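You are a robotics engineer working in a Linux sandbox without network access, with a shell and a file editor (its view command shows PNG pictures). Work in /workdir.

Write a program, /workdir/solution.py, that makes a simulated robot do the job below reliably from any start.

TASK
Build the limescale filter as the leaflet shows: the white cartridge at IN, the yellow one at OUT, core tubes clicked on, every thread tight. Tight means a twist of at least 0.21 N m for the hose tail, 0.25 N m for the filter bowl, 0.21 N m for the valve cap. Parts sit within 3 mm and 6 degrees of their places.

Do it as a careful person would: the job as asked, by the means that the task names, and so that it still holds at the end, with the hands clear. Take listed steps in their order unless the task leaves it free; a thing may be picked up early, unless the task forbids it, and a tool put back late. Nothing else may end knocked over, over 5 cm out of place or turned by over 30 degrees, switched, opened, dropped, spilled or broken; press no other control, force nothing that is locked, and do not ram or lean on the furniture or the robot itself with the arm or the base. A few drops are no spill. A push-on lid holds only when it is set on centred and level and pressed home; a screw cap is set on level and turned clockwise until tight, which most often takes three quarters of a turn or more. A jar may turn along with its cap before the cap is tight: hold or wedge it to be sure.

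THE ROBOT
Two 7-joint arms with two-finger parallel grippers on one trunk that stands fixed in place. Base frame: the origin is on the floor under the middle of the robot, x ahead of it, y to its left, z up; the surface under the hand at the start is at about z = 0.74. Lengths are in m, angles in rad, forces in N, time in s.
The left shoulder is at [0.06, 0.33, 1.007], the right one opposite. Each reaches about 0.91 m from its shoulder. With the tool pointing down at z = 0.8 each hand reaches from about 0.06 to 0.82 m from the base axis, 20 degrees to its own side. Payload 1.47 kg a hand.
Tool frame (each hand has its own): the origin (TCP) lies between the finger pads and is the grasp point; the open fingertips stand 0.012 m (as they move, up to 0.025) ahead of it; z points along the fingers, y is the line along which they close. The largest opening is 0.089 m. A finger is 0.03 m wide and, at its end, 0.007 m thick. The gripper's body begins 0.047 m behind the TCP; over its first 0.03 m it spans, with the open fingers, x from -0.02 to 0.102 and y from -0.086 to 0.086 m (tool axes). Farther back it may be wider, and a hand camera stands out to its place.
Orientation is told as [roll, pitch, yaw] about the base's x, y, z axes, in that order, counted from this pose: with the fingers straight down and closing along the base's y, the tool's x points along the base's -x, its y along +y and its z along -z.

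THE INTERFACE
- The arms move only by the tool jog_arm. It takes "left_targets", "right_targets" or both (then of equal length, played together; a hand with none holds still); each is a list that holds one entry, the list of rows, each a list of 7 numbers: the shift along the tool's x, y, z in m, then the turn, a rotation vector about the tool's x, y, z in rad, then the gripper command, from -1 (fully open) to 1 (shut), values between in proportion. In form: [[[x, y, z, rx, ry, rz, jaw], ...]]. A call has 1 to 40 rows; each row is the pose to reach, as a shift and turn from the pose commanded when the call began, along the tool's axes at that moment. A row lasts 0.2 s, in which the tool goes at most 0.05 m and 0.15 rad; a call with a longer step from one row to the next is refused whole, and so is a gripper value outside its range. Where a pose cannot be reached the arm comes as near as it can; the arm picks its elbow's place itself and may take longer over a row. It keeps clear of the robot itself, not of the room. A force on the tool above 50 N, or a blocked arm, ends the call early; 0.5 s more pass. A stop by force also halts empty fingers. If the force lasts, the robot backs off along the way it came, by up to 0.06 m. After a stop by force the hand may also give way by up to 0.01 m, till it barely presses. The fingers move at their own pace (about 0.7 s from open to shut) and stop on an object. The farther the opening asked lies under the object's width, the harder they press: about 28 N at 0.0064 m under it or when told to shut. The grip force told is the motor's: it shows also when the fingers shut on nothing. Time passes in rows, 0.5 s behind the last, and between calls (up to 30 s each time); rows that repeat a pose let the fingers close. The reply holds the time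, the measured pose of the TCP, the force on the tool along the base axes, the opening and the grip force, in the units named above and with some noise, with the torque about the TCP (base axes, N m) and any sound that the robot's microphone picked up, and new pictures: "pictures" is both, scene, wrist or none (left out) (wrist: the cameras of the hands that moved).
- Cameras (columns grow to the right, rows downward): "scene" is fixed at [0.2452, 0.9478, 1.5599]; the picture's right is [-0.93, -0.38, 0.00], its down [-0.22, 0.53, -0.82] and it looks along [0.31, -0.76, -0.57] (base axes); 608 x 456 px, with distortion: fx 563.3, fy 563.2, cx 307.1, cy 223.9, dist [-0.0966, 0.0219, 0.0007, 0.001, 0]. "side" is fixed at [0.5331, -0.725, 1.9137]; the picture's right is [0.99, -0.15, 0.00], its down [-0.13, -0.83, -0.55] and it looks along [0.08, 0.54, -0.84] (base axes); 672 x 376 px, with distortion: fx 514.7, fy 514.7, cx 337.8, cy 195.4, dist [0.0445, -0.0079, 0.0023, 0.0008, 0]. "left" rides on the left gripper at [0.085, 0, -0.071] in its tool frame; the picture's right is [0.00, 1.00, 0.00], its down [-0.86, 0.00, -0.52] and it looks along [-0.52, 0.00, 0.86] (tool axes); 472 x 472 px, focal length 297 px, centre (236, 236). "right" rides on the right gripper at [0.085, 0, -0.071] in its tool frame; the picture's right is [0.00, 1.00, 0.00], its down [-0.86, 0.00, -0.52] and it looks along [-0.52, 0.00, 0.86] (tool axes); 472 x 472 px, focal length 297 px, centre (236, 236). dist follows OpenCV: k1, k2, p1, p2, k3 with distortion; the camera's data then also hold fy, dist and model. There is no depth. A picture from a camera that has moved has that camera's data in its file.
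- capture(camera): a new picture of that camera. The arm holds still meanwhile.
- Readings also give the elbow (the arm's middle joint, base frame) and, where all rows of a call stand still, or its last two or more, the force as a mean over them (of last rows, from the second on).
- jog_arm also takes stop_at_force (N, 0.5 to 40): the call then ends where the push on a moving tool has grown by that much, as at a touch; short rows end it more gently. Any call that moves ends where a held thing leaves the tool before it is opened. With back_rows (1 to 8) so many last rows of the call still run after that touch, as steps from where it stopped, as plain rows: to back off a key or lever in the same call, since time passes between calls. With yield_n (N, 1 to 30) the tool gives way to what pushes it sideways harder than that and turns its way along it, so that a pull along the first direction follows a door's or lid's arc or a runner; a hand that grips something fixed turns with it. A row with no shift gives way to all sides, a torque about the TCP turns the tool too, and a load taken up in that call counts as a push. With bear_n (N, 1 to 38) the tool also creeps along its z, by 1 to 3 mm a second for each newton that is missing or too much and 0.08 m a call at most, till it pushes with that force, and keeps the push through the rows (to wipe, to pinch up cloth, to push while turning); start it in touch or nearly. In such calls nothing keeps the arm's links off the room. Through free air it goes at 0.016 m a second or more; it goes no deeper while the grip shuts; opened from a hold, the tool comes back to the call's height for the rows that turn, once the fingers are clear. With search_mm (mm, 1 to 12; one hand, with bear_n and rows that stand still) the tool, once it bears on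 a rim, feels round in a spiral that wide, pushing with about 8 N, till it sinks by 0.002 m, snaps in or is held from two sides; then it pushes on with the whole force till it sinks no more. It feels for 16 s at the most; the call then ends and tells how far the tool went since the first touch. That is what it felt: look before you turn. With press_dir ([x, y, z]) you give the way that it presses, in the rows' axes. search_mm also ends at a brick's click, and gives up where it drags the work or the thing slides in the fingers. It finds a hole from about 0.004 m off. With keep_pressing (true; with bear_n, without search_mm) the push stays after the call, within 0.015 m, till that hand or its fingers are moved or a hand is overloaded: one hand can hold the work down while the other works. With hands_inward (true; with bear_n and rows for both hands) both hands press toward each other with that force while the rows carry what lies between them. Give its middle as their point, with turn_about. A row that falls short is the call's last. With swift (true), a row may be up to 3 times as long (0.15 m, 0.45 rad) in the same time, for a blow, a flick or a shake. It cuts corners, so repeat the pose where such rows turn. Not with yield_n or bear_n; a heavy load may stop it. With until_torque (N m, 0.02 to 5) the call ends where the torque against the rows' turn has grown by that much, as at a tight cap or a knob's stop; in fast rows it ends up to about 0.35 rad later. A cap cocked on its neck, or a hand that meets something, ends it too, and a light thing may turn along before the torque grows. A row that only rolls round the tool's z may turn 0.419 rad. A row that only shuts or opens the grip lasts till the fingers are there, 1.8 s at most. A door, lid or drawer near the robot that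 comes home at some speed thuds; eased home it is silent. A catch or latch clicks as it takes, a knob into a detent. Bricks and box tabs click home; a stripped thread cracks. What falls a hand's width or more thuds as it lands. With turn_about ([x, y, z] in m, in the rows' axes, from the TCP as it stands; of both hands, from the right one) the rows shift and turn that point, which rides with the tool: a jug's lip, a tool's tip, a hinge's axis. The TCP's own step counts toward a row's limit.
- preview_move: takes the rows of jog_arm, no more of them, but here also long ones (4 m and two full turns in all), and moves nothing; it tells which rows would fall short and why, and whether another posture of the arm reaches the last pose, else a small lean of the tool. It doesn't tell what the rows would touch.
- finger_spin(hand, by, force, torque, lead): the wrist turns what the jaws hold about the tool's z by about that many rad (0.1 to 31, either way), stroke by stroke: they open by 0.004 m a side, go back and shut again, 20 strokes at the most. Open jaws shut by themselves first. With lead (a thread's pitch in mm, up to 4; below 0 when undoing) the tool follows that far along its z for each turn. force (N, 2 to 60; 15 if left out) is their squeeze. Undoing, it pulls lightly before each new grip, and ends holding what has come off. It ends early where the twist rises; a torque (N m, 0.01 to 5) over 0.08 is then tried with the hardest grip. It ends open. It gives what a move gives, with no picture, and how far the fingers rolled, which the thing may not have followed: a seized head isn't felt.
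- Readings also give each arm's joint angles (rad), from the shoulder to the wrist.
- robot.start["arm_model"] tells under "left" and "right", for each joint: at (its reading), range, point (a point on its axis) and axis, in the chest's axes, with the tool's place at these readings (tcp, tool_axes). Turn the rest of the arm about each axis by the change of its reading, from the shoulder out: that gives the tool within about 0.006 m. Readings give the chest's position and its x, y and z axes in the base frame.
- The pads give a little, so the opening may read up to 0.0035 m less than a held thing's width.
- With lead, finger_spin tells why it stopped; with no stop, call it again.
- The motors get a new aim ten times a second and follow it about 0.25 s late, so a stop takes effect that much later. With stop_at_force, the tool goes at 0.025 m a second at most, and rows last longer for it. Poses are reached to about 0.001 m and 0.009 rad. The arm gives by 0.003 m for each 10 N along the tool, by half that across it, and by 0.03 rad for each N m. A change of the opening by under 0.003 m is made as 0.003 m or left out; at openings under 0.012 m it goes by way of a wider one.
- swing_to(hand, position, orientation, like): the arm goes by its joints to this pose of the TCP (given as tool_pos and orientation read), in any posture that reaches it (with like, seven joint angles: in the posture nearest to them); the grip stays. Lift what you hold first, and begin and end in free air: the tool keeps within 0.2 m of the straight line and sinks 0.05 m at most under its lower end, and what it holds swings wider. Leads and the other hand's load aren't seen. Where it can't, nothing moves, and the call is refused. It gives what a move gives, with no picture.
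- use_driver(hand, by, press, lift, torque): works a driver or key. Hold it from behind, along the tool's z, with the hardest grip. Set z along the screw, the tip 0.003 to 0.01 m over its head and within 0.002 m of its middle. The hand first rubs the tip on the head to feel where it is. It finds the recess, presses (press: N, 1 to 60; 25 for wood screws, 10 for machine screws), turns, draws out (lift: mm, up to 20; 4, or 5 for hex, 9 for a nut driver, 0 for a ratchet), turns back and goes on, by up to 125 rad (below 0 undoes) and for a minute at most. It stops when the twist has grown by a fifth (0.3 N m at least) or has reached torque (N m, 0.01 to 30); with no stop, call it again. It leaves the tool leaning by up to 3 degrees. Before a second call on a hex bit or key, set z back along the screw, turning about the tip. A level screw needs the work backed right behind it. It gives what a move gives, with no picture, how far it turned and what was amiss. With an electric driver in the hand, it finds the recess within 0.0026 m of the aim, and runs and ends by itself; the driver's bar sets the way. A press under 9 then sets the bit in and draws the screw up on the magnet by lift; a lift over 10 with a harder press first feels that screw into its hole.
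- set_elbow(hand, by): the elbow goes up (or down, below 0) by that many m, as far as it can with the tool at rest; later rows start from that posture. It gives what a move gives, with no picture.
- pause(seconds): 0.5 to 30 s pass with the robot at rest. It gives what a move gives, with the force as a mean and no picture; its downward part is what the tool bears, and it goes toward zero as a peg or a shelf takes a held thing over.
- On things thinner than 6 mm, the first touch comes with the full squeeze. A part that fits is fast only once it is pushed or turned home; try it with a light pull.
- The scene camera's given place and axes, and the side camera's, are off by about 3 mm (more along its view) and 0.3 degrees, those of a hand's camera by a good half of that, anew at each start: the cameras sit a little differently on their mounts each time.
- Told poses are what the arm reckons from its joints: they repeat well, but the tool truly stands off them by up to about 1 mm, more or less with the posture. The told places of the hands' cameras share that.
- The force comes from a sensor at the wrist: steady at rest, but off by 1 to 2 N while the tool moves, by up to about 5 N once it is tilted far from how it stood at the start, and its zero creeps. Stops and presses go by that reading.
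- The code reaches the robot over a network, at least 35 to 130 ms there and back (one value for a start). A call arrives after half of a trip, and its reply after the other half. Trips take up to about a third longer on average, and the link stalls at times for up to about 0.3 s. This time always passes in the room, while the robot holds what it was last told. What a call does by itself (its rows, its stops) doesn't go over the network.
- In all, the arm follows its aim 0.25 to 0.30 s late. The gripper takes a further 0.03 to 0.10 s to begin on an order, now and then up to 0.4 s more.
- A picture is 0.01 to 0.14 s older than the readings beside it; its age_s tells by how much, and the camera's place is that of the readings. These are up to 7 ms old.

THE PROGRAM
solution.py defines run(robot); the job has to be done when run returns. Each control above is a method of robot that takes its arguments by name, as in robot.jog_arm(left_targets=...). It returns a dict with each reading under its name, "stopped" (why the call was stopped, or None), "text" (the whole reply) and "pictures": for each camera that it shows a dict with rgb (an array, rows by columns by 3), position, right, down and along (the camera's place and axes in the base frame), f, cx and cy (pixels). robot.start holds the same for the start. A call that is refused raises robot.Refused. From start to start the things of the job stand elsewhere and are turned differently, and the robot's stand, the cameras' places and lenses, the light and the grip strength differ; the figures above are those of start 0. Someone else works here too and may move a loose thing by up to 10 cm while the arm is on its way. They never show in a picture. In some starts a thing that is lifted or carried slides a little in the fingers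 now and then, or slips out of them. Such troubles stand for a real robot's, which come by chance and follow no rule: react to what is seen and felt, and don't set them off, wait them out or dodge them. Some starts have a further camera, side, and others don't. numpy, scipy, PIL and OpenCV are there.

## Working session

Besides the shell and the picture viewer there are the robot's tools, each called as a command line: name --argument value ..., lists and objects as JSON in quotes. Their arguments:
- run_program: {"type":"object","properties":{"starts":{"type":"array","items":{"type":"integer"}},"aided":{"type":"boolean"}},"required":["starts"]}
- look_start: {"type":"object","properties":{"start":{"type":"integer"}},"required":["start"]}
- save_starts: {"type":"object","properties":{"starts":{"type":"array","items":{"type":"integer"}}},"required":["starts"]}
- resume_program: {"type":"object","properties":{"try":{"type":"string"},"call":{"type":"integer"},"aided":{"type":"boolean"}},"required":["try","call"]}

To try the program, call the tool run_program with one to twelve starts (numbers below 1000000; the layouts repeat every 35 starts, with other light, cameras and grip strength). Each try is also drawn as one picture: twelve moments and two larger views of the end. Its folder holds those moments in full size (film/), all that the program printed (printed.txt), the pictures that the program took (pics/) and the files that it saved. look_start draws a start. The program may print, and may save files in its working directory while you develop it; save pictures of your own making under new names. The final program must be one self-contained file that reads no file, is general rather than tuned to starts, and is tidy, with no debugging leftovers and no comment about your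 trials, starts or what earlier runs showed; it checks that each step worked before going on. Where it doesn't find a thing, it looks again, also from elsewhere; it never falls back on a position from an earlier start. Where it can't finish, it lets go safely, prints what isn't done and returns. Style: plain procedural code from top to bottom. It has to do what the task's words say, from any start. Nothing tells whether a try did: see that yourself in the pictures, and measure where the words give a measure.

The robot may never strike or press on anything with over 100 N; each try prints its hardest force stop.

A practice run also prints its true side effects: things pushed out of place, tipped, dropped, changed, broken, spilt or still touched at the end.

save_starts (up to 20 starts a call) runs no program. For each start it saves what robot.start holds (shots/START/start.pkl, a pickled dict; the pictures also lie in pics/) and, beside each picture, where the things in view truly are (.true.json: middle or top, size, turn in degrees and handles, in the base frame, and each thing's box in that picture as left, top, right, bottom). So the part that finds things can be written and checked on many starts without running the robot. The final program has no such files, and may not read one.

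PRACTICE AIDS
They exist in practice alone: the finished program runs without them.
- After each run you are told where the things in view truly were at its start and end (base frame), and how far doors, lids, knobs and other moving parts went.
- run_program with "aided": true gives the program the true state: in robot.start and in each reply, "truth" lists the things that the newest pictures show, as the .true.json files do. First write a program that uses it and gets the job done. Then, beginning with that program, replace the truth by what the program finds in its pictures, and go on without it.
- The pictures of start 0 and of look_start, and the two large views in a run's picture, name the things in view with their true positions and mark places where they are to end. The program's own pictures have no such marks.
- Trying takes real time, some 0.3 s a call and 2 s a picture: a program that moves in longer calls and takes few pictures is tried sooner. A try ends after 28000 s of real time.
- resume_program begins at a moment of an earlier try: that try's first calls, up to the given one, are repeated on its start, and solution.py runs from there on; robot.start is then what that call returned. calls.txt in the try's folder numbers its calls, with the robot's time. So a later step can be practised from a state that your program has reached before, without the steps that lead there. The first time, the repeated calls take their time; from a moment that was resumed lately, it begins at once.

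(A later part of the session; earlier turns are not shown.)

```bash
cd /workdir; ls; wc -l src/*.py dev/*.py
```

```text
dev
pics
runs
shots
solution.py
src
start0
truth_all.py
   196 src/a_head.py
   526 src/b_see.py
   268 src/c_move.py
   169 src/d_plan.py
   173 src/e_look.py
   465 src/f_job.py
    33 dev/cls.py
    35 dev/colstat.py
    19 dev/colstat2.py
    15 dev/data.py
    74 dev/devtools.py
    38 dev/e1.py
    49 dev/e2.py
   154 dev/e3.py
   137 dev/e4.py
    10 dev/ed.py
    69 dev/fit0.py
    29 dev/headfit.py
    35 dev/lib0.py
    51 dev/lib1.py
    16 dev/mont.py
    48 dev/off.py
    46 dev/partfit.py
     6 dev/t1.py
    13 dev/t10.py
     7 dev/t11.py
    12 dev/t12.py
    43 dev/t13.py
    10 dev/t14.py
    12 dev/t15.py
     7 dev/t16.py
     9 dev/t17.py
    10 dev/t2.py
    34 dev/t3.py
     7 dev/t4.py
     9 dev/t5.py
    13 dev/t6.py
    14 dev/t7.py
    31 dev/t8.py
    12 dev/t9.py
    26 dev/vis0.py
  2930 total
```

```bash
cd /workdir; cat src/a_head.py src/b_see.py
```

```text
"""Builds the limescale filter as its leaflet shows.

The hand cameras find the head and the parts by colour and outline. Parts that lie, lean or are out of
reach are first stood up on the bare table. Then each is set on the head in the leaflet's order, and
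each step is checked by sight and by feel. Units are m, rad, N and N m, in the robot's base frame.
"""
from collections import namedtuple
from functools import cache
from itertools import product
from types import SimpleNamespace

import cv2
import numpy as np
from scipy import ndimage
from scipy.spatial.transform import Rotation

# ---------------------------------------------------------------- the work

TABLE, MAT, BLOCK = 0.740, 0.747, 0.781  # heights of the table, the mat and the head's top
STICKS = 0.008  # the gaskets lie ready on sticks of this height

# Each part as stacked cylinders: radius, bottom, top, colour. The first one is the easiest to see.
SHAPE = {
    'valve': [(0.0059, 0, 0.024, 'red')],
    'strainer': [(0.008, 0.018, 0.023, 'warm'), (0.0077, 0, 0.018, 'grey')],
    'cap': [(0.014, 0, 0.025, 'white')],
    'tail': [(0.0156, 0, 0.0244, 'warm'), (0.0059, 0.0244, 0.049, 'warm')],
    'gasket': [(0.028, 0, 0.004, 'red')],
    'tube': [(0.007, 0, 0.075, 'white')],
    'white cartridge': [(0.0173, 0, 0.064, 'white')],
    'yellow cartridge': [(0.0173, 0, 0.064, 'warm')],
    'ring': [(0.020, 0, 0.012, 'green')],
    'bowl': [(0.026, 0.014, 0.079, 'glass'), (0.0275, 0, 0.014, 'blue')],
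}
# The radius of the opening at the foot and at the top.
BORES = {'cap': (0.0105, 0), 'tail': (0.0128, 0.004), 'gasket': (0.02245, 0.02245), 'tube': (0.0035, 0),
         'white cartridge': (0.0073, 0.0073), 'yellow cartridge': (0.0073, 0.0073), 'ring': (0.00745, 0.00745)}
EITHER_WAY_UP = ('valve', 'gasket', 'white cartridge', 'yellow cartridge', 'ring')
LENGTH = {kind: max(solid[2] for solid in shape) for kind, shape in SHAPE.items()}
RADIUS = {kind: max(solid[0] for solid in shape) for kind, shape in SHAPE.items()}

# The head's sockets, with x from IN to OUT: x, y, outer radius, inner radius, height of the rim.
SOCKET = {
    'IN port': (-0.1176, 0, 0.0124, 0.00824, 0.792),
    'OUT port': (0.1176, 0, 0.0124, 0.00824, 0.792),
    'valve port': (0, -0.0298, 0.01025, 0.00635, 0.792),
    'IN neck': (-0.0519, 0, 0.0218, 0.018, 0.7965),
    'OUT neck': (0.0519, 0, 0.0218, 0.018, 0.7965),
}
BLOCK_SIDES = (-0.137, 0.137, -0.0455, 0.0375)
PLATE_SIDES = (-0.145, 0.145, -0.058, 0.050)

# How each part is fitted.
#   grip: the radius at which the pads hold it, and from where to where along it
#   tips: how high the fingertips are above its foot in the straight grip
#   gates: the heights at which its foot has to be lined up on the way down
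#   stop, seat: the height of its foot where it first comes to rest, and in the end
#   rights_itself: the lean from which it safely drops onto its foot
Fitting = namedtuple('Fitting', 'grip tips gates stop seat rights_itself')
FITTING = {
    'valve': Fitting((0.0059, 0.001, 0.023), 0.014, [0.792], BLOCK, BLOCK, 0.21),
    'strainer': Fitting((0.008, 0.001, 0.023), 0.014, [0.792], BLOCK, BLOCK, 0.28),
    'cap': Fitting((0.014, 0.001, 0.024), 0.007, [0.805], 0.7875, 0.782, 0.35),
    'tail': Fitting((0.0156, 0.001, 0.024), 0.007, [0.804], 0.7875, 0.782, 0.42),
    'gasket': Fitting(None, 0.0012, [0.800], 0.7965, BLOCK, 0),
    'tube': Fitting((0.007, 0.002, 0.073), 0.045, [0.7935], 0.7825, BLOCK, 0),
    'white cartridge': Fitting((0.0173, 0.002, 0.062), 0.036, [0.856], BLOCK, BLOCK, 0.07),
    'yellow cartridge': Fitting((0.0173, 0.002, 0.062), 0.036, [0.856], BLOCK, BLOCK, 0.07),
    'ring': Fitting((0.020, 0.001, 0.011), 0.002, [0.856], 0.845, 0.845, 0.35),
    'bowl': Fitting((0.026, 0.018, 0.076), 0.045, [0.857, 0.7965], 0.794, 0.785, 0.14),
}

# Threads: the pitch in mm, and the twist that the task calls tight.
THREAD = {'cap': (1.8, 0.21), 'tail': (1.8, 0.21), 'bowl': (3.0, 0.25)}

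# The leaflet's steps.
STEPS = [
    ('valve', 'valve port'), ('strainer', 'IN port'), ('strainer', 'OUT port'),
    ('cap', 'valve port'), ('tail', 'IN port'), ('tail', 'OUT port'),
    ('gasket', 'IN neck'), ('gasket', 'OUT neck'), ('tube', 'IN neck'), ('tube', 'OUT neck'),
    ('white cartridge', 'IN neck'), ('yellow cartridge', 'OUT neck'),
    ('ring', 'IN neck'), ('ring', 'OUT neck'), ('bowl', 'IN neck'), ('bowl', 'OUT neck'),
]

# ---------------------------------------------------------------- the robot

SIDE = {'left': 1, 'right': -1}
WIDEST = 0.089
CAMERA = np.array([0.085, 0, -0.071])  # in the tool frame
UP = np.array([0.0, 0.0, 1.0])
FINGERS_DOWN = np.diag([-1.0, 1.0, -1.0])

# The top view in which things are searched for and the way is planned: corner, cell size, cells.
CORNER, CELL, GRID = np.array([0.2, -0.62]), 0.002, (380, 680)

# What the program knows: the robot's last reply, its cameras, and where things are.
now = SimpleNamespace()


class Trouble(Exception):
    """A step did not go as it should."""


# ---------------------------------------------------------------- geometry


def unit(vector):
    return vector / (np.linalg.norm(vector, axis=-1, keepdims=True) + 1e-12)


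def turn(rotation_vector):
    return cv2.Rodrigues(np.asarray(rotation_vector, float))[0]


def ramp(value, low, high):
    return np.clip((value - low) / (high - low), 0, 1)


def direction(yaw, tilt):
    return np.array([np.cos(yaw) * np.sin(tilt), np.sin(yaw) * np.sin(tilt), np.cos(tilt)])


def tilt_of(axis):
    return float(np.arccos(np.clip(axis[2], -1, 1)))


def across(axis):
    """Two unit vectors square to the axis and to each other; the first is level."""
    x, y, z = axis
    level = np.hypot(x, y)
    c, s = (x / level, y / level) if level > 1e-6 else (1.0, 0.0)
    return np.array([[-s, c, 0.0], [-z * c, -z * s, level]])


def spokes(count):
    angles = np.arange(count) * 2 * np.pi / count
    return np.column_stack([np.cos(angles), np.sin(angles)])


SPOKES = spokes(16)


def new_part(kind, middle, axis=UP):
    """A part by its middle and the direction from its foot to its top."""
    return SimpleNamespace(kind=kind, middle=np.array(middle, float), axis=unit(np.array(axis, float)))


def foot_of(part):
    return part.middle - part.axis * LENGTH[part.kind] / 2


def rims(part):
    """The points of both rims of each of the part's cylinders."""
    around, foot = SPOKES @ across(part.axis), foot_of(part)
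    return np.array([np.vstack([foot + low * part.axis + radius * around, foot + high * part.axis + radius * around])
                     for radius, low, high, _ in SHAPE[part.kind]])


def on_head(points, head):
    """Takes points from the head's own frame to the base frame. A head is x, y and yaw."""
    return np.asarray(points, float) @ turn(head[2] * UP).T + [head[0], head[1], 0]


def spot_of(socket, head):
    """The point on the floor under a socket."""
    return on_head([*SOCKET[socket][:2], 0], head)


def box(xs, ys, zs):
    return np.array(list(product(xs, ys, zs)), float)


def head_solids(head):
    """The head as convex solids, each a set of points."""
    solids = [box(PLATE_SIDES[:2], PLATE_SIDES[2:], [MAT, MAT + 0.002]),
              box(BLOCK_SIDES[:2], BLOCK_SIDES[2:], [MAT, BLOCK])]
    for x, y, radius, _, top in SOCKET.values():
        solids.append(np.array([[x + radius * c, y + radius * s, z] for c, s in SPOKES for z in (BLOCK, top)]))
    return [on_head(solid, head) for solid in solids]


def tip_length(gap):
    """How far the fingertips stand ahead of the TCP: they swing forward as they close."""
    return np.sqrt(0.055 ** 2 - (gap / 2 - 0.009) ** 2) - 0.030


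def finger_solids(gap):
    """Both fingers and their links in the tool frame, as convex solids."""
    tip, pad = tip_length(gap), gap / 2
    finger = np.vstack([box([-0.0145, 0.0145], [pad, pad + 0.007], [tip, tip - 0.040]),
                        box([-0.009, 0.009], [pad + 0.014], [tip - 0.010, tip - 0.040])])
    link = np.vstack([box([-0.014, 0.014], [pad, pad + 0.021], [tip - 0.038]),
                      box([-0.014, 0.014], [0.012, max(pad + 0.042, 0.062)], [-0.060])])
    return [solid * [1, side, 1] for solid in (finger, link) for side in (1, -1)]


# ---------------------------------------------------------------- pictures


def aim(view, error):
    """Sets the camera's place and axes from the told ones and the error of its mount."""
    eye, axes = view.told
    view.eye, view.axes = eye + axes @ error[:3], axes @ turn(error[3:])


def project(view, points):
    local = (points - view.eye) @ view.axes
    return view.centre + view.focal * local[..., :2] / np.maximum(local[..., 2:], 0.005)


def fill(image, pixels, value):
    """Paints the convex hull of these pixel positions."""
    corners = np.round(np.clip(pixels, -3000, 3000) * 8).astype(np.int32)
    cv2.fillConvexPoly(image, cv2.convexHull(corners), value, cv2.LINE_8, 3)


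def covered(view, solids, margin):
    """The pixels that these solids cover, and those within the margin."""
    image = np.zeros(view.image.shape[:2], np.uint8)
    for solid in solids:
        if ((solid - view.eye) @ view.axes[:, 2]).max() > 0.01:
            fill(image, project(view, solid), 1)
    return cv2.dilate(image, np.ones((2 * margin + 1,) * 2, np.uint8)) > 0


def colours(rgb, hand, clear):
    """For each colour of the job, how much each pixel has it, from 0 to 1."""
    image = cv2.GaussianBlur(rgb.astype(np.float32) / 255, (0, 0), 0.8)
    red, green, blue = cv2.split(image)
    table = (green > 1.03 * red) & (green > 1.1 * blue) & (green < 1.5 * blue) & (green > 0.25)
    if table.sum() > 15000:
        seen = np.median(image[table][::20], axis=0)
        now.balance[hand] = (np.array([0.78, 1.0, 0.81]) * seen[1] / seen).astype(np.float32)
    image = image * (1 + (now.balance[hand] - 1) * ramp(green, 1.0, 0.6)[..., None]) + 0.02  # highlights stay white
    hue, saturation, value = cv2.split(cv2.cvtColor(image, cv2.COLOR_RGB2HSV))
    hue = (hue + 40) % 360 - 40

    def hued(low, high, soft):
        return ramp(hue, low - soft, low + soft) * ramp(hue, high + soft, high - soft)

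    leafy = hued(85, 165, 10) * ramp(saturation, 0.08, 0.15)
    plain = ramp(saturation, 0.36, 0.24) * (1 - leafy)
    # Brightness counts against that of the mat nearby; the table is about twice as bright.
    least = image.min(axis=2)
    level, ground = (least / (1 + 0.8 * leafy))[4::8, 4::8], (clear & (saturation < 0.35))[4::8, 4::8]
    level = np.where(ground, level, np.percentile(level[ground], 40) if ground.any() else 0.3)
    level = cv2.blur(ndimage.percentile_filter(level, 35, 15).astype(np.float32), (5, 5))
    gain = least / cv2.resize(np.clip(level, 0.17, 0.42), least.shape[::-1])
    lit = value * (cv2.blur(leafy, (121, 121)) + 0.1) / (cv2.blur(leafy * value, (121, 121)) + 0.05)
    warm = hued(16, 66, 5) * ramp(saturation, 0.22, 0.42) * ramp(value, 0.08, 0.14)
    glint = ramp(value, 0.95, 1.0) * (1 - leafy) * ramp(cv2.blur(warm, (25, 25)), 0.04, 0.12)
    tint = {
        'red': hued(-22, 14, 4) * ramp(saturation, 0.3, 0.5) * ramp(value, 0.08, 0.14),
        'warm': np.maximum(warm, 0.8 * glint),
        'green': leafy * np.maximum(ramp(saturation, 0.27, 0.36) * ramp(lit, 0.7, 0.9), ramp(lit, 1.15, 1.3)),
        'blue': hued(200, 245, 6) * ramp(saturation, 0.38, 0.52),
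        'glass': np.maximum(hued(170, 240, 10) * ramp(saturation, 0.07, 0.14), 0.6 * plain * ramp(gain, 1.5, 2)),
        'white': plain * ramp(gain, 1.15, 1.7),
        'grey': plain * np.maximum(ramp(gain, 1.1, 1.4), ramp(cv2.blur(leafy, (31, 31)), 0.2, 0.4)),
        'mat': plain * ramp(gain, 1.6, 1.3),
        'table': leafy,
        'any': np.ones_like(gain),
    }
    return {name: np.asarray(share, np.float32) for name, share in tint.items()}


def make_view(hand, picture, position, rotation, gap):
    """A hand camera's picture with its geometry, its colours and the pixels that the fingers leave clear."""
    left, _, right = np.linalg.svd(np.column_stack([picture['right'], picture['down'], picture['along']]))
    view = SimpleNamespace(hand=hand, told=(np.array(picture['position']), left @ right), focal=picture['f'],
                           centre=np.array([picture['cx'], picture['cy']]) - 0.5, tool=(position, rotation),
                           image=cv2.GaussianBlur(picture['rgb'].astype(np.float32), (0, 0), 0.6))
    aim(view, now.mount_error[hand])
    view.clear = ~covered(view, [position + solid @ rotation.T for solid in finger_solids(gap)], 3)
    view.clear[-22:] = False
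    view.tint = colours(picture['rgb'], hand, view.clear)
    view.free = view.clear.astype(np.float32)
    return view


def hide(views, solids):
    """Leaves out of the views what these solids cover."""
    for view in views:
        view.free = (view.clear & ~covered(view, solids, 2)).astype(np.float32)


def from_above(views, colour, height):
    """The share of the views that show the colour at each cell of the grid at this height."""
    total, count = np.zeros(GRID, np.float32), np.zeros(GRID, np.float32)
    for view in views:
        lens = np.array([[view.focal, 0, view.centre[0]], [0, view.focal, view.centre[1]], [0, 0, 1]])
        plane = np.column_stack([[0, CELL, 0], [CELL, 0, 0], np.append(CORNER, height) - view.eye])
        for target, image in (total, view.tint[colour] * view.free), (count, view.free):
            target += cv2.warpPerspective(image, lens @ view.axes.T @ plane, GRID[::-1],
                                          flags=cv2.INTER_LINEAR | cv2.WARP_INVERSE_MAP)
    return total / np.maximum(count, 0.5)


def cells_of(points):
    """Row and column of the grid under each point."""
    cells = np.round((np.asarray(points)[..., :2] - CORNER) / CELL).astype(int)
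    return np.clip(cells[..., 0], 0, GRID[0] - 1), np.clip(cells[..., 1], 0, GRID[1] - 1)


def fill_grid(grid, points, value):
    fill(grid, ((points[:, :2] - CORNER) / CELL)[:, ::-1], value)


def disc(radius):
    size = int(round(radius / CELL))
    return cv2.getStructuringElement(cv2.MORPH_ELLIPSE, (2 * size + 1,) * 2)


def climb(score, start, steps, halvings):
    """Pattern search for the values with the best score."""
    best, steps = np.array(start, float), np.array(steps, float)
    top = score(best)
    for _ in range(halvings):
        for _ in range(6):
            before = top
            for index, sign in product(np.flatnonzero(steps), (1, -1)):
                trial = best.copy()
                trial[index] += sign * steps[index]
                value = score(trial)
                if value > top:
                    best, top = trial, value
            if top < before + 0.003:
                break
        steps = steps / 2
    return best, top


# ---------------------------------------------------------------- fitting outlines to edges


def nearest_edges(view, pixels, normals, reach):
    """Along each normal, the offset in pixels of the likeliest edge, and how clear it is."""
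    offsets = np.arange(-reach - 1, reach + 1.01, 0.5)
< truncated lines 339-447 >
...name:
            pieces.append(circle((x, y, 0.791), 0.00316, 12))
    x0, x1, y0, y1 = BLOCK_SIDES
    corners = [[x0, y0], [x1, y0], [x1, y1], [x0, y1], [x0, y0]]
    for start, end, count in zip(corners, corners[1:], (30, 10, 30, 10)):
        pieces.append(line([*start, BLOCK - 0.0024], [*end, BLOCK - 0.0024], count))
    return [np.vstack(column) for column in zip(*pieces)]


HEAD_POINTS, HEAD_ALONG = head_edges()


def head_outline(head, view, socket=None):
    """The head's edges in the picture; with a socket, those near it count the most."""
    distance = np.linalg.norm(HEAD_POINTS[:, :2] - SOCKET[socket][:2], axis=1) if socket else np.zeros(len(HEAD_POINTS))
    return (project(view, on_head(HEAD_POINTS, head)), project(view, on_head(HEAD_POINTS + 1e-4 * HEAD_ALONG, head)),
            1 / (1 + (distance / 0.04) ** 2))


def fit_head(head, views, spread, reaches, socket=None):
    """The head laid on the pictures' edges, and the share of its outline that fits."""
    changes, share = fit_edges(views, lambda changes, view: head_outline(head + changes, view, socket),
                               [spread, spread, 6 * spread], reaches)
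    return head + changes, share


def finger_outline(view):
    """The ends and the far edges of the wide open fingers' pads in the picture."""
    (point, axes), tip, far = view.tool, tip_length(WIDEST) - 0.0003, -0.0148
    pieces = [line([far, pad, tip], end, 10) for pad in (WIDEST / 2, -WIDEST / 2)
              for end in ([0.012, pad, tip], [far, pad, tip - 0.025])]
    points, along = (np.vstack(column) @ axes.T for column in zip(*pieces))
    return project(view, point + points), project(view, point + points + 1e-4 * along), np.full(len(points), 0.3)


def fit_mount(head, views):
    """Learns from the head and the open fingers how one hand's camera sits on its mount; returns the head."""
    def outline(changes, view):
        aim(view, changes[4:])
        if view.free.all():
            return finger_outline(view)
        view.eye = view.eye + changes[3] * UP  # the hand's told height is a little off, too
        return head_outline(head + changes[:3], view)

    unmasked = [SimpleNamespace(**{**vars(view), 'free': np.ones_like(view.free)}) for view in views]
    changes, _ = fit_edges(views + unmasked, outline, [0.003, 0.003, 0.02, 0.001] + [0.002] * 3 + [0.003] * 3,
                           (8, 6, 5, 4, 3, 3, 2, 2, 1.5))
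    now.sag = changes[3]  #D
    for view in views:
        now.mount_error[view.hand] = changes[4:]
        aim(view, changes[4:])
    return fit_head(head + changes[:3], views, 0.001, (2,))


def search_head(views):
    """The blue block with brass ports; the valve port, off its middle line, tells IN from OUT."""
    hide(views, [])
    blue, brass = from_above(views, 'blue', BLOCK), from_above(views, 'warm', 0.790)
    brass = cv2.blur(brass, (9, 9))
    x0, x1, y0, y1 = BLOCK_SIDES
    inside = box(np.linspace(x0 + 0.004, x1 - 0.004, 24), np.linspace(y0 + 0.004, y1 - 0.004, 8), [0])
    outside = np.vstack([box(np.linspace(x0, x1, 24), [y0 - 0.02, y1 + 0.02], [0]),
                         box([x0 - 0.015, x1 + 0.015], np.linspace(y0, y1, 8), [0])])
    ports = [[x, y, 0] for name, (x, y, *_) in SOCKET.items() if 'port' in name]

    def score(head):
        return (blue[cells_of(on_head(inside, head))].mean() - blue[cells_of(on_head(outside, head))].mean()
                + brass[cells_of(on_head(ports, head))].mean())

    mass = cv2.GaussianBlur(blue, (0, 0), 0.05 / CELL)
    middle = CORNER + CELL * np.array(np.unravel_index(mass.argmax(), GRID))
    found = [climb(score, [*middle, yaw], [0.016, 0.016, 0.16], 5) for yaw in np.arange(12) * np.pi / 6]
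    head, value = max(found, key=lambda result: result[1])
    return head if value > 0.6 else None


# ---------------------------------------------------------------- finding the parts


def to_patch(view, middle, points):
    """Where points show in a patch of the picture around the middle, in mm at the middle's distance."""
    return (project(view, points) - project(view, middle)) * ((middle - view.eye) @ view.axes[:, 2]) / view.focal * 1000


def patch(view, middle, half, image):
    """The part of an image that lies within so many mm around the middle."""
    scale = view.focal / max((middle - view.eye) @ view.axes[:, 2], 0.01) / 1000
    corner = project(view, middle) - scale * half
    return cv2.warpAffine(image, np.array([[scale, 0, corner[0]], [0, scale, corner[1]]]), (2 * half + 1,) * 2,
                          flags=cv2.INTER_LINEAR | cv2.WARP_INVERSE_MAP)


def patch_size(kind):
    return int(1150 * np.hypot(RADIUS[kind], LENGTH[kind] / 2)) + 6


def stencils(part, view):
    """In a patch around the part: the pixels of each of its cylinders, and a band around them all."""
    shape, half, foot = SHAPE[part.kind], patch_size(part.kind), foot_of(part)
    label, height = np.zeros((2 * half + 1,) * 2, np.uint8), (view.eye - foot) @ part.axis
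    pixels = to_patch(view, part.middle, rims(part)) + half
    for index in sorted(range(len(shape)), key=lambda i: -abs(shape[i][1] + shape[i][2] - 2 * height)):
        fill(label, pixels[index], index + 1)
    bore = BORES.get(part.kind, (0, 0))[int(height > 0)]
    if bore and not 0 < height < LENGTH[part.kind]:
        hole = foot + part.axis * LENGTH[part.kind] * (height > 0) + bore * SPOKES @ across(part.axis)
        fill(label, to_patch(view, part.middle, hole) + half, 0 if part.kind == 'gasket' else 9)
    band = (cv2.dilate(label, np.ones((9, 9), np.uint8)) > 0) & (label == 0)
    return [(label == index + 1).astype(np.float32) for index in range(len(shape))], band.astype(np.float32)


def likeness(part, views):
    """How well the part's colours fill its outline and stop there (1 at best), and in how many views."""
    half, total, count = patch_size(part.kind), 0.0, 0.0
    for view in views:
        insides, band = stencils(part, view)
        free, value, weights = patch(view, part.middle, half, view.free), 0.0, 1e-6
        for inside, (_, _, _, colour) in zip(insides, SHAPE[part.kind]):
            tint = patch(view, part.middle, half, view.tint[colour]) * free
            area = np.vdot(inside, free)
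            weight = area ** 0.5 * (0.5 if colour == 'grey' else 1)
            value += weight * (np.vdot(inside, tint) / (area + 1) - np.vdot(band, tint) / (np.vdot(band, free) + 1))
            weights += weight
        share = (np.vdot(sum(insides), free) / (sum(insides).sum() + 1)) ** 2
        total, count = total + share * value / weights, count + share
    return float(total / (count + 0.05)), float(count)


def views_of(part, views, count):
    """The nearest views that show the part."""
    nearest = sorted(views, key=lambda view: np.linalg.norm(view.eye - part.middle))
    return [view for view in nearest if is_free(view, project(view, rims(part)[0])).mean() > 0.6][:count]


def scan(poses, views, span):
    """Each pose shifted by up to span mm on the level to where it explains the most; the best come first."""
    kind, middle = poses[0].kind, poses[0].middle
    shifts = box(*[np.arange(-span, span + 1, 1 + span // 15) / 1000] * 2, [0])
    half, play = patch_size(kind), int(1.3 * span) + 16
    colours_of_kind = [solid[3] for solid in SHAPE[kind]]
    scores = np.zeros((len(poses), len(shifts)))
    for view in views:
        evidence = {colour: patch(view, middle, half + play, (view.tint[colour] - 0.4) * view.free)
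                    for colour in colours_of_kind}
        for score, part in zip(scores, poses):
            insides, band = stencils(part, view)
            band *= 600 * RADIUS[kind] * LENGTH[kind] * 1000 / (band.sum() + 1) / len(insides)
            match = sum(cv2.matchTemplate(evidence[colour], inside - band, cv2.TM_CCORR) * (0.4 if colour == 'grey' else 1)
                        for inside, colour in zip(insides, colours_of_kind))
            spots = (to_patch(view, middle, part.middle + shifts) + play).astype(np.float32)
            score += cv2.remap(match, spots[None], None, cv2.INTER_LINEAR, borderMode=cv2.BORDER_REPLICATE)[0]
    order = np.argsort(-scores.max(axis=1))
    return [new_part(kind, poses[i].middle + shifts[scores[i].argmax()], poses[i].axis) for i in order]


def floor_at(point):
    return float(now.floor[cells_of(point)])


def resting(kind, place, axis, lift=0):
    """A part that rests at this place in this attitude, so far above the floor."""
    part = new_part(kind, [place[0], place[1], 0], axis)
    points = rims(part).reshape(-1, 3)
    part.middle[2] = (now.floor[cells_of(points)] - points[:, 2]).max() + lift
    return part


def attitudes(kind):
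    """The directions in which a part's axis may come to rest."""
    if kind in ('gasket', 'ring'):
        return [UP]
    ends = 1 if kind in EITHER_WAY_UP else 2
    tilts = [np.pi / 2] + [1.92] * (kind == 'tail')
    return [UP, -UP][:ends] + [direction(yaw, tilt) for yaw in np.arange(8 * ends) * np.pi / 8 for tilt in tilts]


def seeds(kind, views, count):
    """Places where the views agree on the kind's first colour over about its width."""
    radius, low, high, colour = SHAPE[kind][0]
    outer = disc(radius + 0.008).astype(np.float32)
    distance = CELL * np.hypot(*(np.indices(outer.shape) - len(outer) // 2))
    inner = ((distance <= radius) & (distance >= (kind == 'gasket') * 0.022)).astype(np.float32)
    kernel = inner / inner.sum() - 1.2 * (outer - inner) / (outer - inner).sum()

    def response(height):
        return cv2.filter2D(from_above(views, colour, MAT - 0.004 + height) ** 1.5, -1, kernel)

    standing = response(0.014) if kind == 'gasket' else (response(0.8 * low + 0.2 * high) + response(high)) / 2
    fit = np.maximum(standing, response(min(radius, high))) * now.area
    peaks = np.argwhere((fit == cv2.dilate(fit, disc(0.022))) & (fit > 0.04))
    return [CORNER + CELL * peak for peak in sorted(peaks, key=lambda peak: -fit[tuple(peak)])[:count]]


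def open_at_top(part, views):
    """Whether the pictures show the dark opening of a cap or tube at the end that is taken for its top."""
    bore, around, evidence = BORES[part.kind][0], SPOKES @ across(part.axis), 0.0
    for view, end in product(views, (-1, 1)):
        centre = part.middle + end * part.axis * LENGTH[part.kind] / 2
        facing = end * unit(view.eye - centre) @ part.axis
        pixels = project(view, centre + np.array([0.6 * bore * around, (bore + RADIUS[part.kind]) / 2 * around]))
        if facing > 0.3 and is_free(view, pixels[1]).all():
            inside, wall = cv2.remap(view.image, pixels.astype(np.float32), None, cv2.INTER_LINEAR).mean(axis=2)
            evidence += end * facing * (np.clip(1 - np.median(inside / (wall + 1)), 0, 0.5) - 0.2)
            now.ends = getattr(now, 'ends', []) + [(end, round(facing, 2), round(1 - np.median(inside / (wall + 1)), 2))]  #D
    return evidence > 0.03


def sharpen(part, views):
    """The part fitted to the edges, and its merit by colour and edges together."""
    uneven = np.ptp(now.floor[cells_of(part.middle + 1.3 * (rims(part) - part.middle))]) > 0.001
    tilt = 0.1 if 0.7 < tilt_of(part.axis) < 2.5 or (uneven and part.kind == 'ring') else 0.002
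    part, share = fit_part(part, views, [0.002, 0.002, 0.001 if uneven else 0.0002], [tilt] * 3)
    if part.kind in ('cap', 'tube') and open_at_top(part, views):
        part, share = fit_part(new_part(part.kind, part.middle, -part.axis), views, [0.001, 0.001, 0.0001], [0.002] * 3)
    toppled = LENGTH[part.kind] > 0.06 and part.kind != 'bowl' and tilt_of(part.axis) > 0.7
    return part, likeness(part, views)[0] + 0.5 * share - 0.25 * toppled - 0.1 * (part.axis[2] < -0.7)


def best_pose(kind, place, views, span):
    """The likeliest pose of such a part within span mm of the place, and its merit."""
    views, guesses = views_of(resting(kind, place, UP), views, 5), [((resting(kind, place, UP), 0.0), 0)]
    for lift in (0, STICKS) if kind == 'gasket' else (0,):
        poses = scan([resting(kind, place, axis, lift) for axis in attitudes(kind)], views, span)[:4]
        if max(likeness(part, views)[0] for part in poses) > 0.15:
            poses = scan([resting(kind, part.middle, part.axis, lift) for part in poses], views, 6)[:3]
            guesses += [(sharpen(part, views), bonus) for part, bonus in zip(poses, (0.08, 0.03, 0))]
    return max(guesses, key=lambda guess: guess[0][1] + guess[1])[0]


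def overlap(one, other):
    """Whether two parts would take up the same room."""
    spines = [part.middle + np.linspace(-0.4, 0.4, 7)[:, None] * LENGTH[part.kind] * part.axis for part in (one, other)]
    distance = np.linalg.norm(spines[0][:, None] - spines[1], axis=2).min()
    return distance < max(RADIUS[one.kind], RADIUS[other.kind]) + 0.003


def solids_of(parts):
    return [solid for part in parts for solid in rims(part)]


def search_parts(kinds, views, known, sure):
    """Finds parts of the listed kinds, other than the known ones; the clear ones then make way for the rest."""
    missing, found = list(kinds), []
    for enough, count in [(0.95, 2), (0.75, 4)] + [(0.55, 8)] * (not sure):
        hide(views, head_solids(now.head) + solids_of(known + found))
        candidates = [best_pose(kind, place, views, 28) for kind in sorted(set(missing))
                      for place in seeds(kind, views, count * missing.count(kind))]
        for part, merit in sorted(candidates, key=lambda guess: -guess[1]):
            if merit > enough and part.kind in missing and not any(overlap(part, other) for other in known + found):
                missing.remove(part.kind)
                found.append(part)
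                part.value = merit  #D
        now.candidates = getattr(now, 'candidates', []) + candidates  #D
    return found


def map_ground(views, solids):
    """Maps the bare table, the floor's height, where parts may be, and how high other things may rise."""
    hide(views, solids)
    table, mat = from_above(views, 'table', TABLE), from_above(views, 'mat', MAT)
    now.bare = cv2.morphologyEx((table > 0.4).astype(np.uint8), cv2.MORPH_OPEN, disc(0.006))
    top, board = np.zeros(GRID, np.uint8), np.zeros(GRID, np.uint8)
    fill(top, cv2.findNonZero(now.bare)[:, 0], 1)
    labels, _ = ndimage.label(cv2.morphologyEx(top * (mat > 0.5), cv2.MORPH_OPEN, disc(0.004)))
    dark = labels == np.bincount(labels[labels > 0]).argmax()
    fill(board, cv2.boxPoints(cv2.minAreaRect(cv2.findNonZero(dark.astype(np.uint8)))), 1)
    board = cv2.dilate(board, disc(0.004))
    now.floor = np.where(board, MAT, TABLE)
    now.bare[board > 0] = 0
    ground = board | now.bare
    now.area = cv2.erode(top, disc(0.012)) * cv2.morphologyEx(ground, cv2.MORPH_CLOSE, disc(0.07))
    other = top * (1 - ground) * (from_above(views, 'any', TABLE) > 0.5)
    other = cv2.dilate(cv2.morphologyEx(other, cv2.MORPH_OPEN, disc(0.024)), disc(0.016)) * other
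    now.clutter = 2.5 * CELL * ndimage.distance_transform_edt(1 - ground) * other
```

```bash
cd /workdir; sed -n 138,255p src/b_see.py
```

```text
def nearest_edges(view, pixels, normals, reach):
    """Along each normal, the offset in pixels of the likeliest edge, and how clear it is."""
    offsets = np.arange(-reach - 1, reach + 1.01, 0.5)
    spots = (pixels[:, None] + offsets[:, None] * normals[:, None]).astype(np.float32)
    profile = cv2.remap(view.image, spots[..., 0], spots[..., 1], cv2.INTER_CUBIC, borderMode=cv2.BORDER_REPLICATE)
    slope, offsets = np.linalg.norm(profile[:, 2:] - profile[:, :-2], axis=2), offsets[2:-2]
    before, here, after = slope[:, :-2], slope[:, 1:-1], slope[:, 2:]
    merit = ((here >= before) & (here >= after)) * np.minimum(here, 60) * np.exp(-0.85 * (offsets / reach) ** 2)
    best = np.arange(len(pixels)), merit.argmax(axis=1)
    shift = 0.5 * (before - after)[best] / np.minimum((before - 2 * here + after)[best], -1e-6)
    return offsets[best[1]] + 0.5 * np.clip(shift, -1, 1), ramp(here[best], 3, 23) * (merit[best] > 0)


def is_free(view, pixels):
    rows, columns = view.free.shape
    column, row = np.round(np.clip(pixels, 0, [columns - 1, rows - 1])).astype(int).T
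    return (view.free[row, column] > 0) & (pixels > 3).all(axis=1) & (pixels < [columns - 4, rows - 4]).all(axis=1)


def fit_edges(views, outline, spread, reaches):
    """The changes, each about as likely as its spread, that lay an outline on the pictures' edges.

    outline(changes, view) gives pixels, pixels a little further along the outline, and their weights.
    Also returns the share of the outline in view that has an edge on it.
    """
    changes, spread = np.zeros(len(spread)), np.array(spread, float)
    for reach in reaches:
        gaps, slopes, weights, expected = [], [], [], 1e-6
        for view in views:
            pixels, further, weight = outline(changes, view)
            weight = weight * is_free(view, pixels)
            used = weight > 0
            if not used.any():
                continue
            normals = unit(further - pixels)[used, ::-1] * [1, -1]
            gap, clearness = nearest_edges(view, pixels[used], normals, reach)
            moves = [(outline(changes + step, view)[0] - pixels)[used] for step in np.diag(spread * 1e-3)]
            slopes.append((np.array(moves) * normals).sum(axis=2).T / 1e-3)
            gaps.append(gap)
            weights.append(weight[used] * clearness)
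            expected += weight.sum()
        if not gaps:
            return changes, 0.0
        gaps, slopes, weights = np.concatenate(gaps), np.vstack(slopes), np.concatenate(weights)
        step = np.zeros(len(spread))
        for _ in range(6):
            trust = weights / (1 + ((slopes @ step - gaps) / (0.25 * reach + 0.1)) ** 2)
            step = np.linalg.solve((slopes.T * trust) @ slopes + np.eye(len(spread)),
                                   (slopes.T * trust) @ gaps - changes / spread)
        changes = changes + step * spread
    return changes, float(weights[np.abs(slopes @ step - gaps) < 0.8].sum() / expected)


@cache
def circle(centre, radius, count=32):
    """Points of a level circle and its direction at each."""
    around = np.column_stack([spokes(count), np.zeros(count)])
    return np.array(centre) + radius * around, around[:, [1, 0, 2]] * [-1, 1, 0]


def line(start, end, count):
    start, end = np.array(start), np.array(end)
    return start + np.linspace(0.08, 0.92, count)[:, None] * (end - start), np.tile(unit(end - start), (count, 1))


def part_outline(part, view):
    """The part's rims and sides in the picture, with no weight where the part itself hides them."""
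    foot, shape = foot_of(part), SHAPE[part.kind]
    height = (view.eye - foot) @ part.axis
    toward = view.eye - foot - height * part.axis
    distance = np.linalg.norm(toward) + 1e-9
    frame = np.array([toward / distance, np.cross(part.axis, toward / distance), part.axis])
    pieces = []
    for radius, low, high, _ in shape:
        chamfer = min(0.0005, (high - low) / 8)
        x = min(radius / distance, 1) * radius
        y = np.sqrt(radius ** 2 - x ** 2)
        pieces += [circle((0, 0, z), radius) for z in (low + chamfer, high - chamfer)]
        pieces += [line([x, side * y, low], [x, side * y, high], int((high - low) / 0.002) + 1) for side in (1, -1)]
    pieces += [circle((0, 0, z), bore) for z, bore in zip((0, LENGTH[part.kind]), BORES.get(part.kind, ())) if bore]
    points, along = (np.vstack(column) for column in zip(*pieces))
    rays, seen = np.array([distance, 0, height]) - points, np.ones(len(points))
    for radius, low, high, _ in shape:
        a, b = (rays[:, :2] ** 2).sum(axis=1) + 1e-12, (points[:, :2] * rays[:, :2]).sum(axis=1)
        square = b * b - a * ((points[:, :2] ** 2).sum(axis=1) - (radius - 2e-4) ** 2)
        root = np.sqrt(np.maximum(square, 0))
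        ends = (np.array([[low + 6e-4], [high - 6e-4]]) - points[:, 2]) / (rays[:, 2] + 1e-12)
        enter = np.maximum(np.maximum((-b - root) / a, ends.min(axis=0)), 0)
        seen[(square > 0) & (enter < np.minimum((root - b) / a, ends.max(axis=0)))] = 0
    points = foot + points @ frame
    return project(view, points), project(view, points + 1e-4 * along @ frame), seen


def fit_part(part, views, shift_spread, tilt_spread, reaches=(4, 3, 2, 1.5), frame=np.eye(3)):
    """The part, shifted and turned along the frame's axes onto the pictures' edges, and the share that fits."""
    def moved(changes):
        return new_part(part.kind, part.middle + frame @ changes[:3], turn(frame @ changes[3:]) @ part.axis)

    changes, share = fit_edges(views, lambda changes, view: part_outline(moved(changes), view),
                               [*shift_spread, *tilt_spread], reaches)
    return moved(changes), share


# ---------------------------------------------------------------- finding the head


def head_edges():
    """The head's rims and top edges in its own frame: points and directions."""
    pieces = []
    for name, (x, y, outer, inner, top) in SOCKET.items():
        pieces += [circle((x, y, top), outer), circle((x, y, top), inner)]
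        if 'neck' in name:
            pieces.append(circle((x, y, 0.791), 0.00316, 12))
    x0, x1, y0, y1 = BLOCK_SIDES
    corners = [[x0, y0], [x1, y0], [x1, y1], [x0, y1], [x0, y0]]
    for start, end, count in zip(corners, corners[1:], (30, 10, 30, 10)):
```

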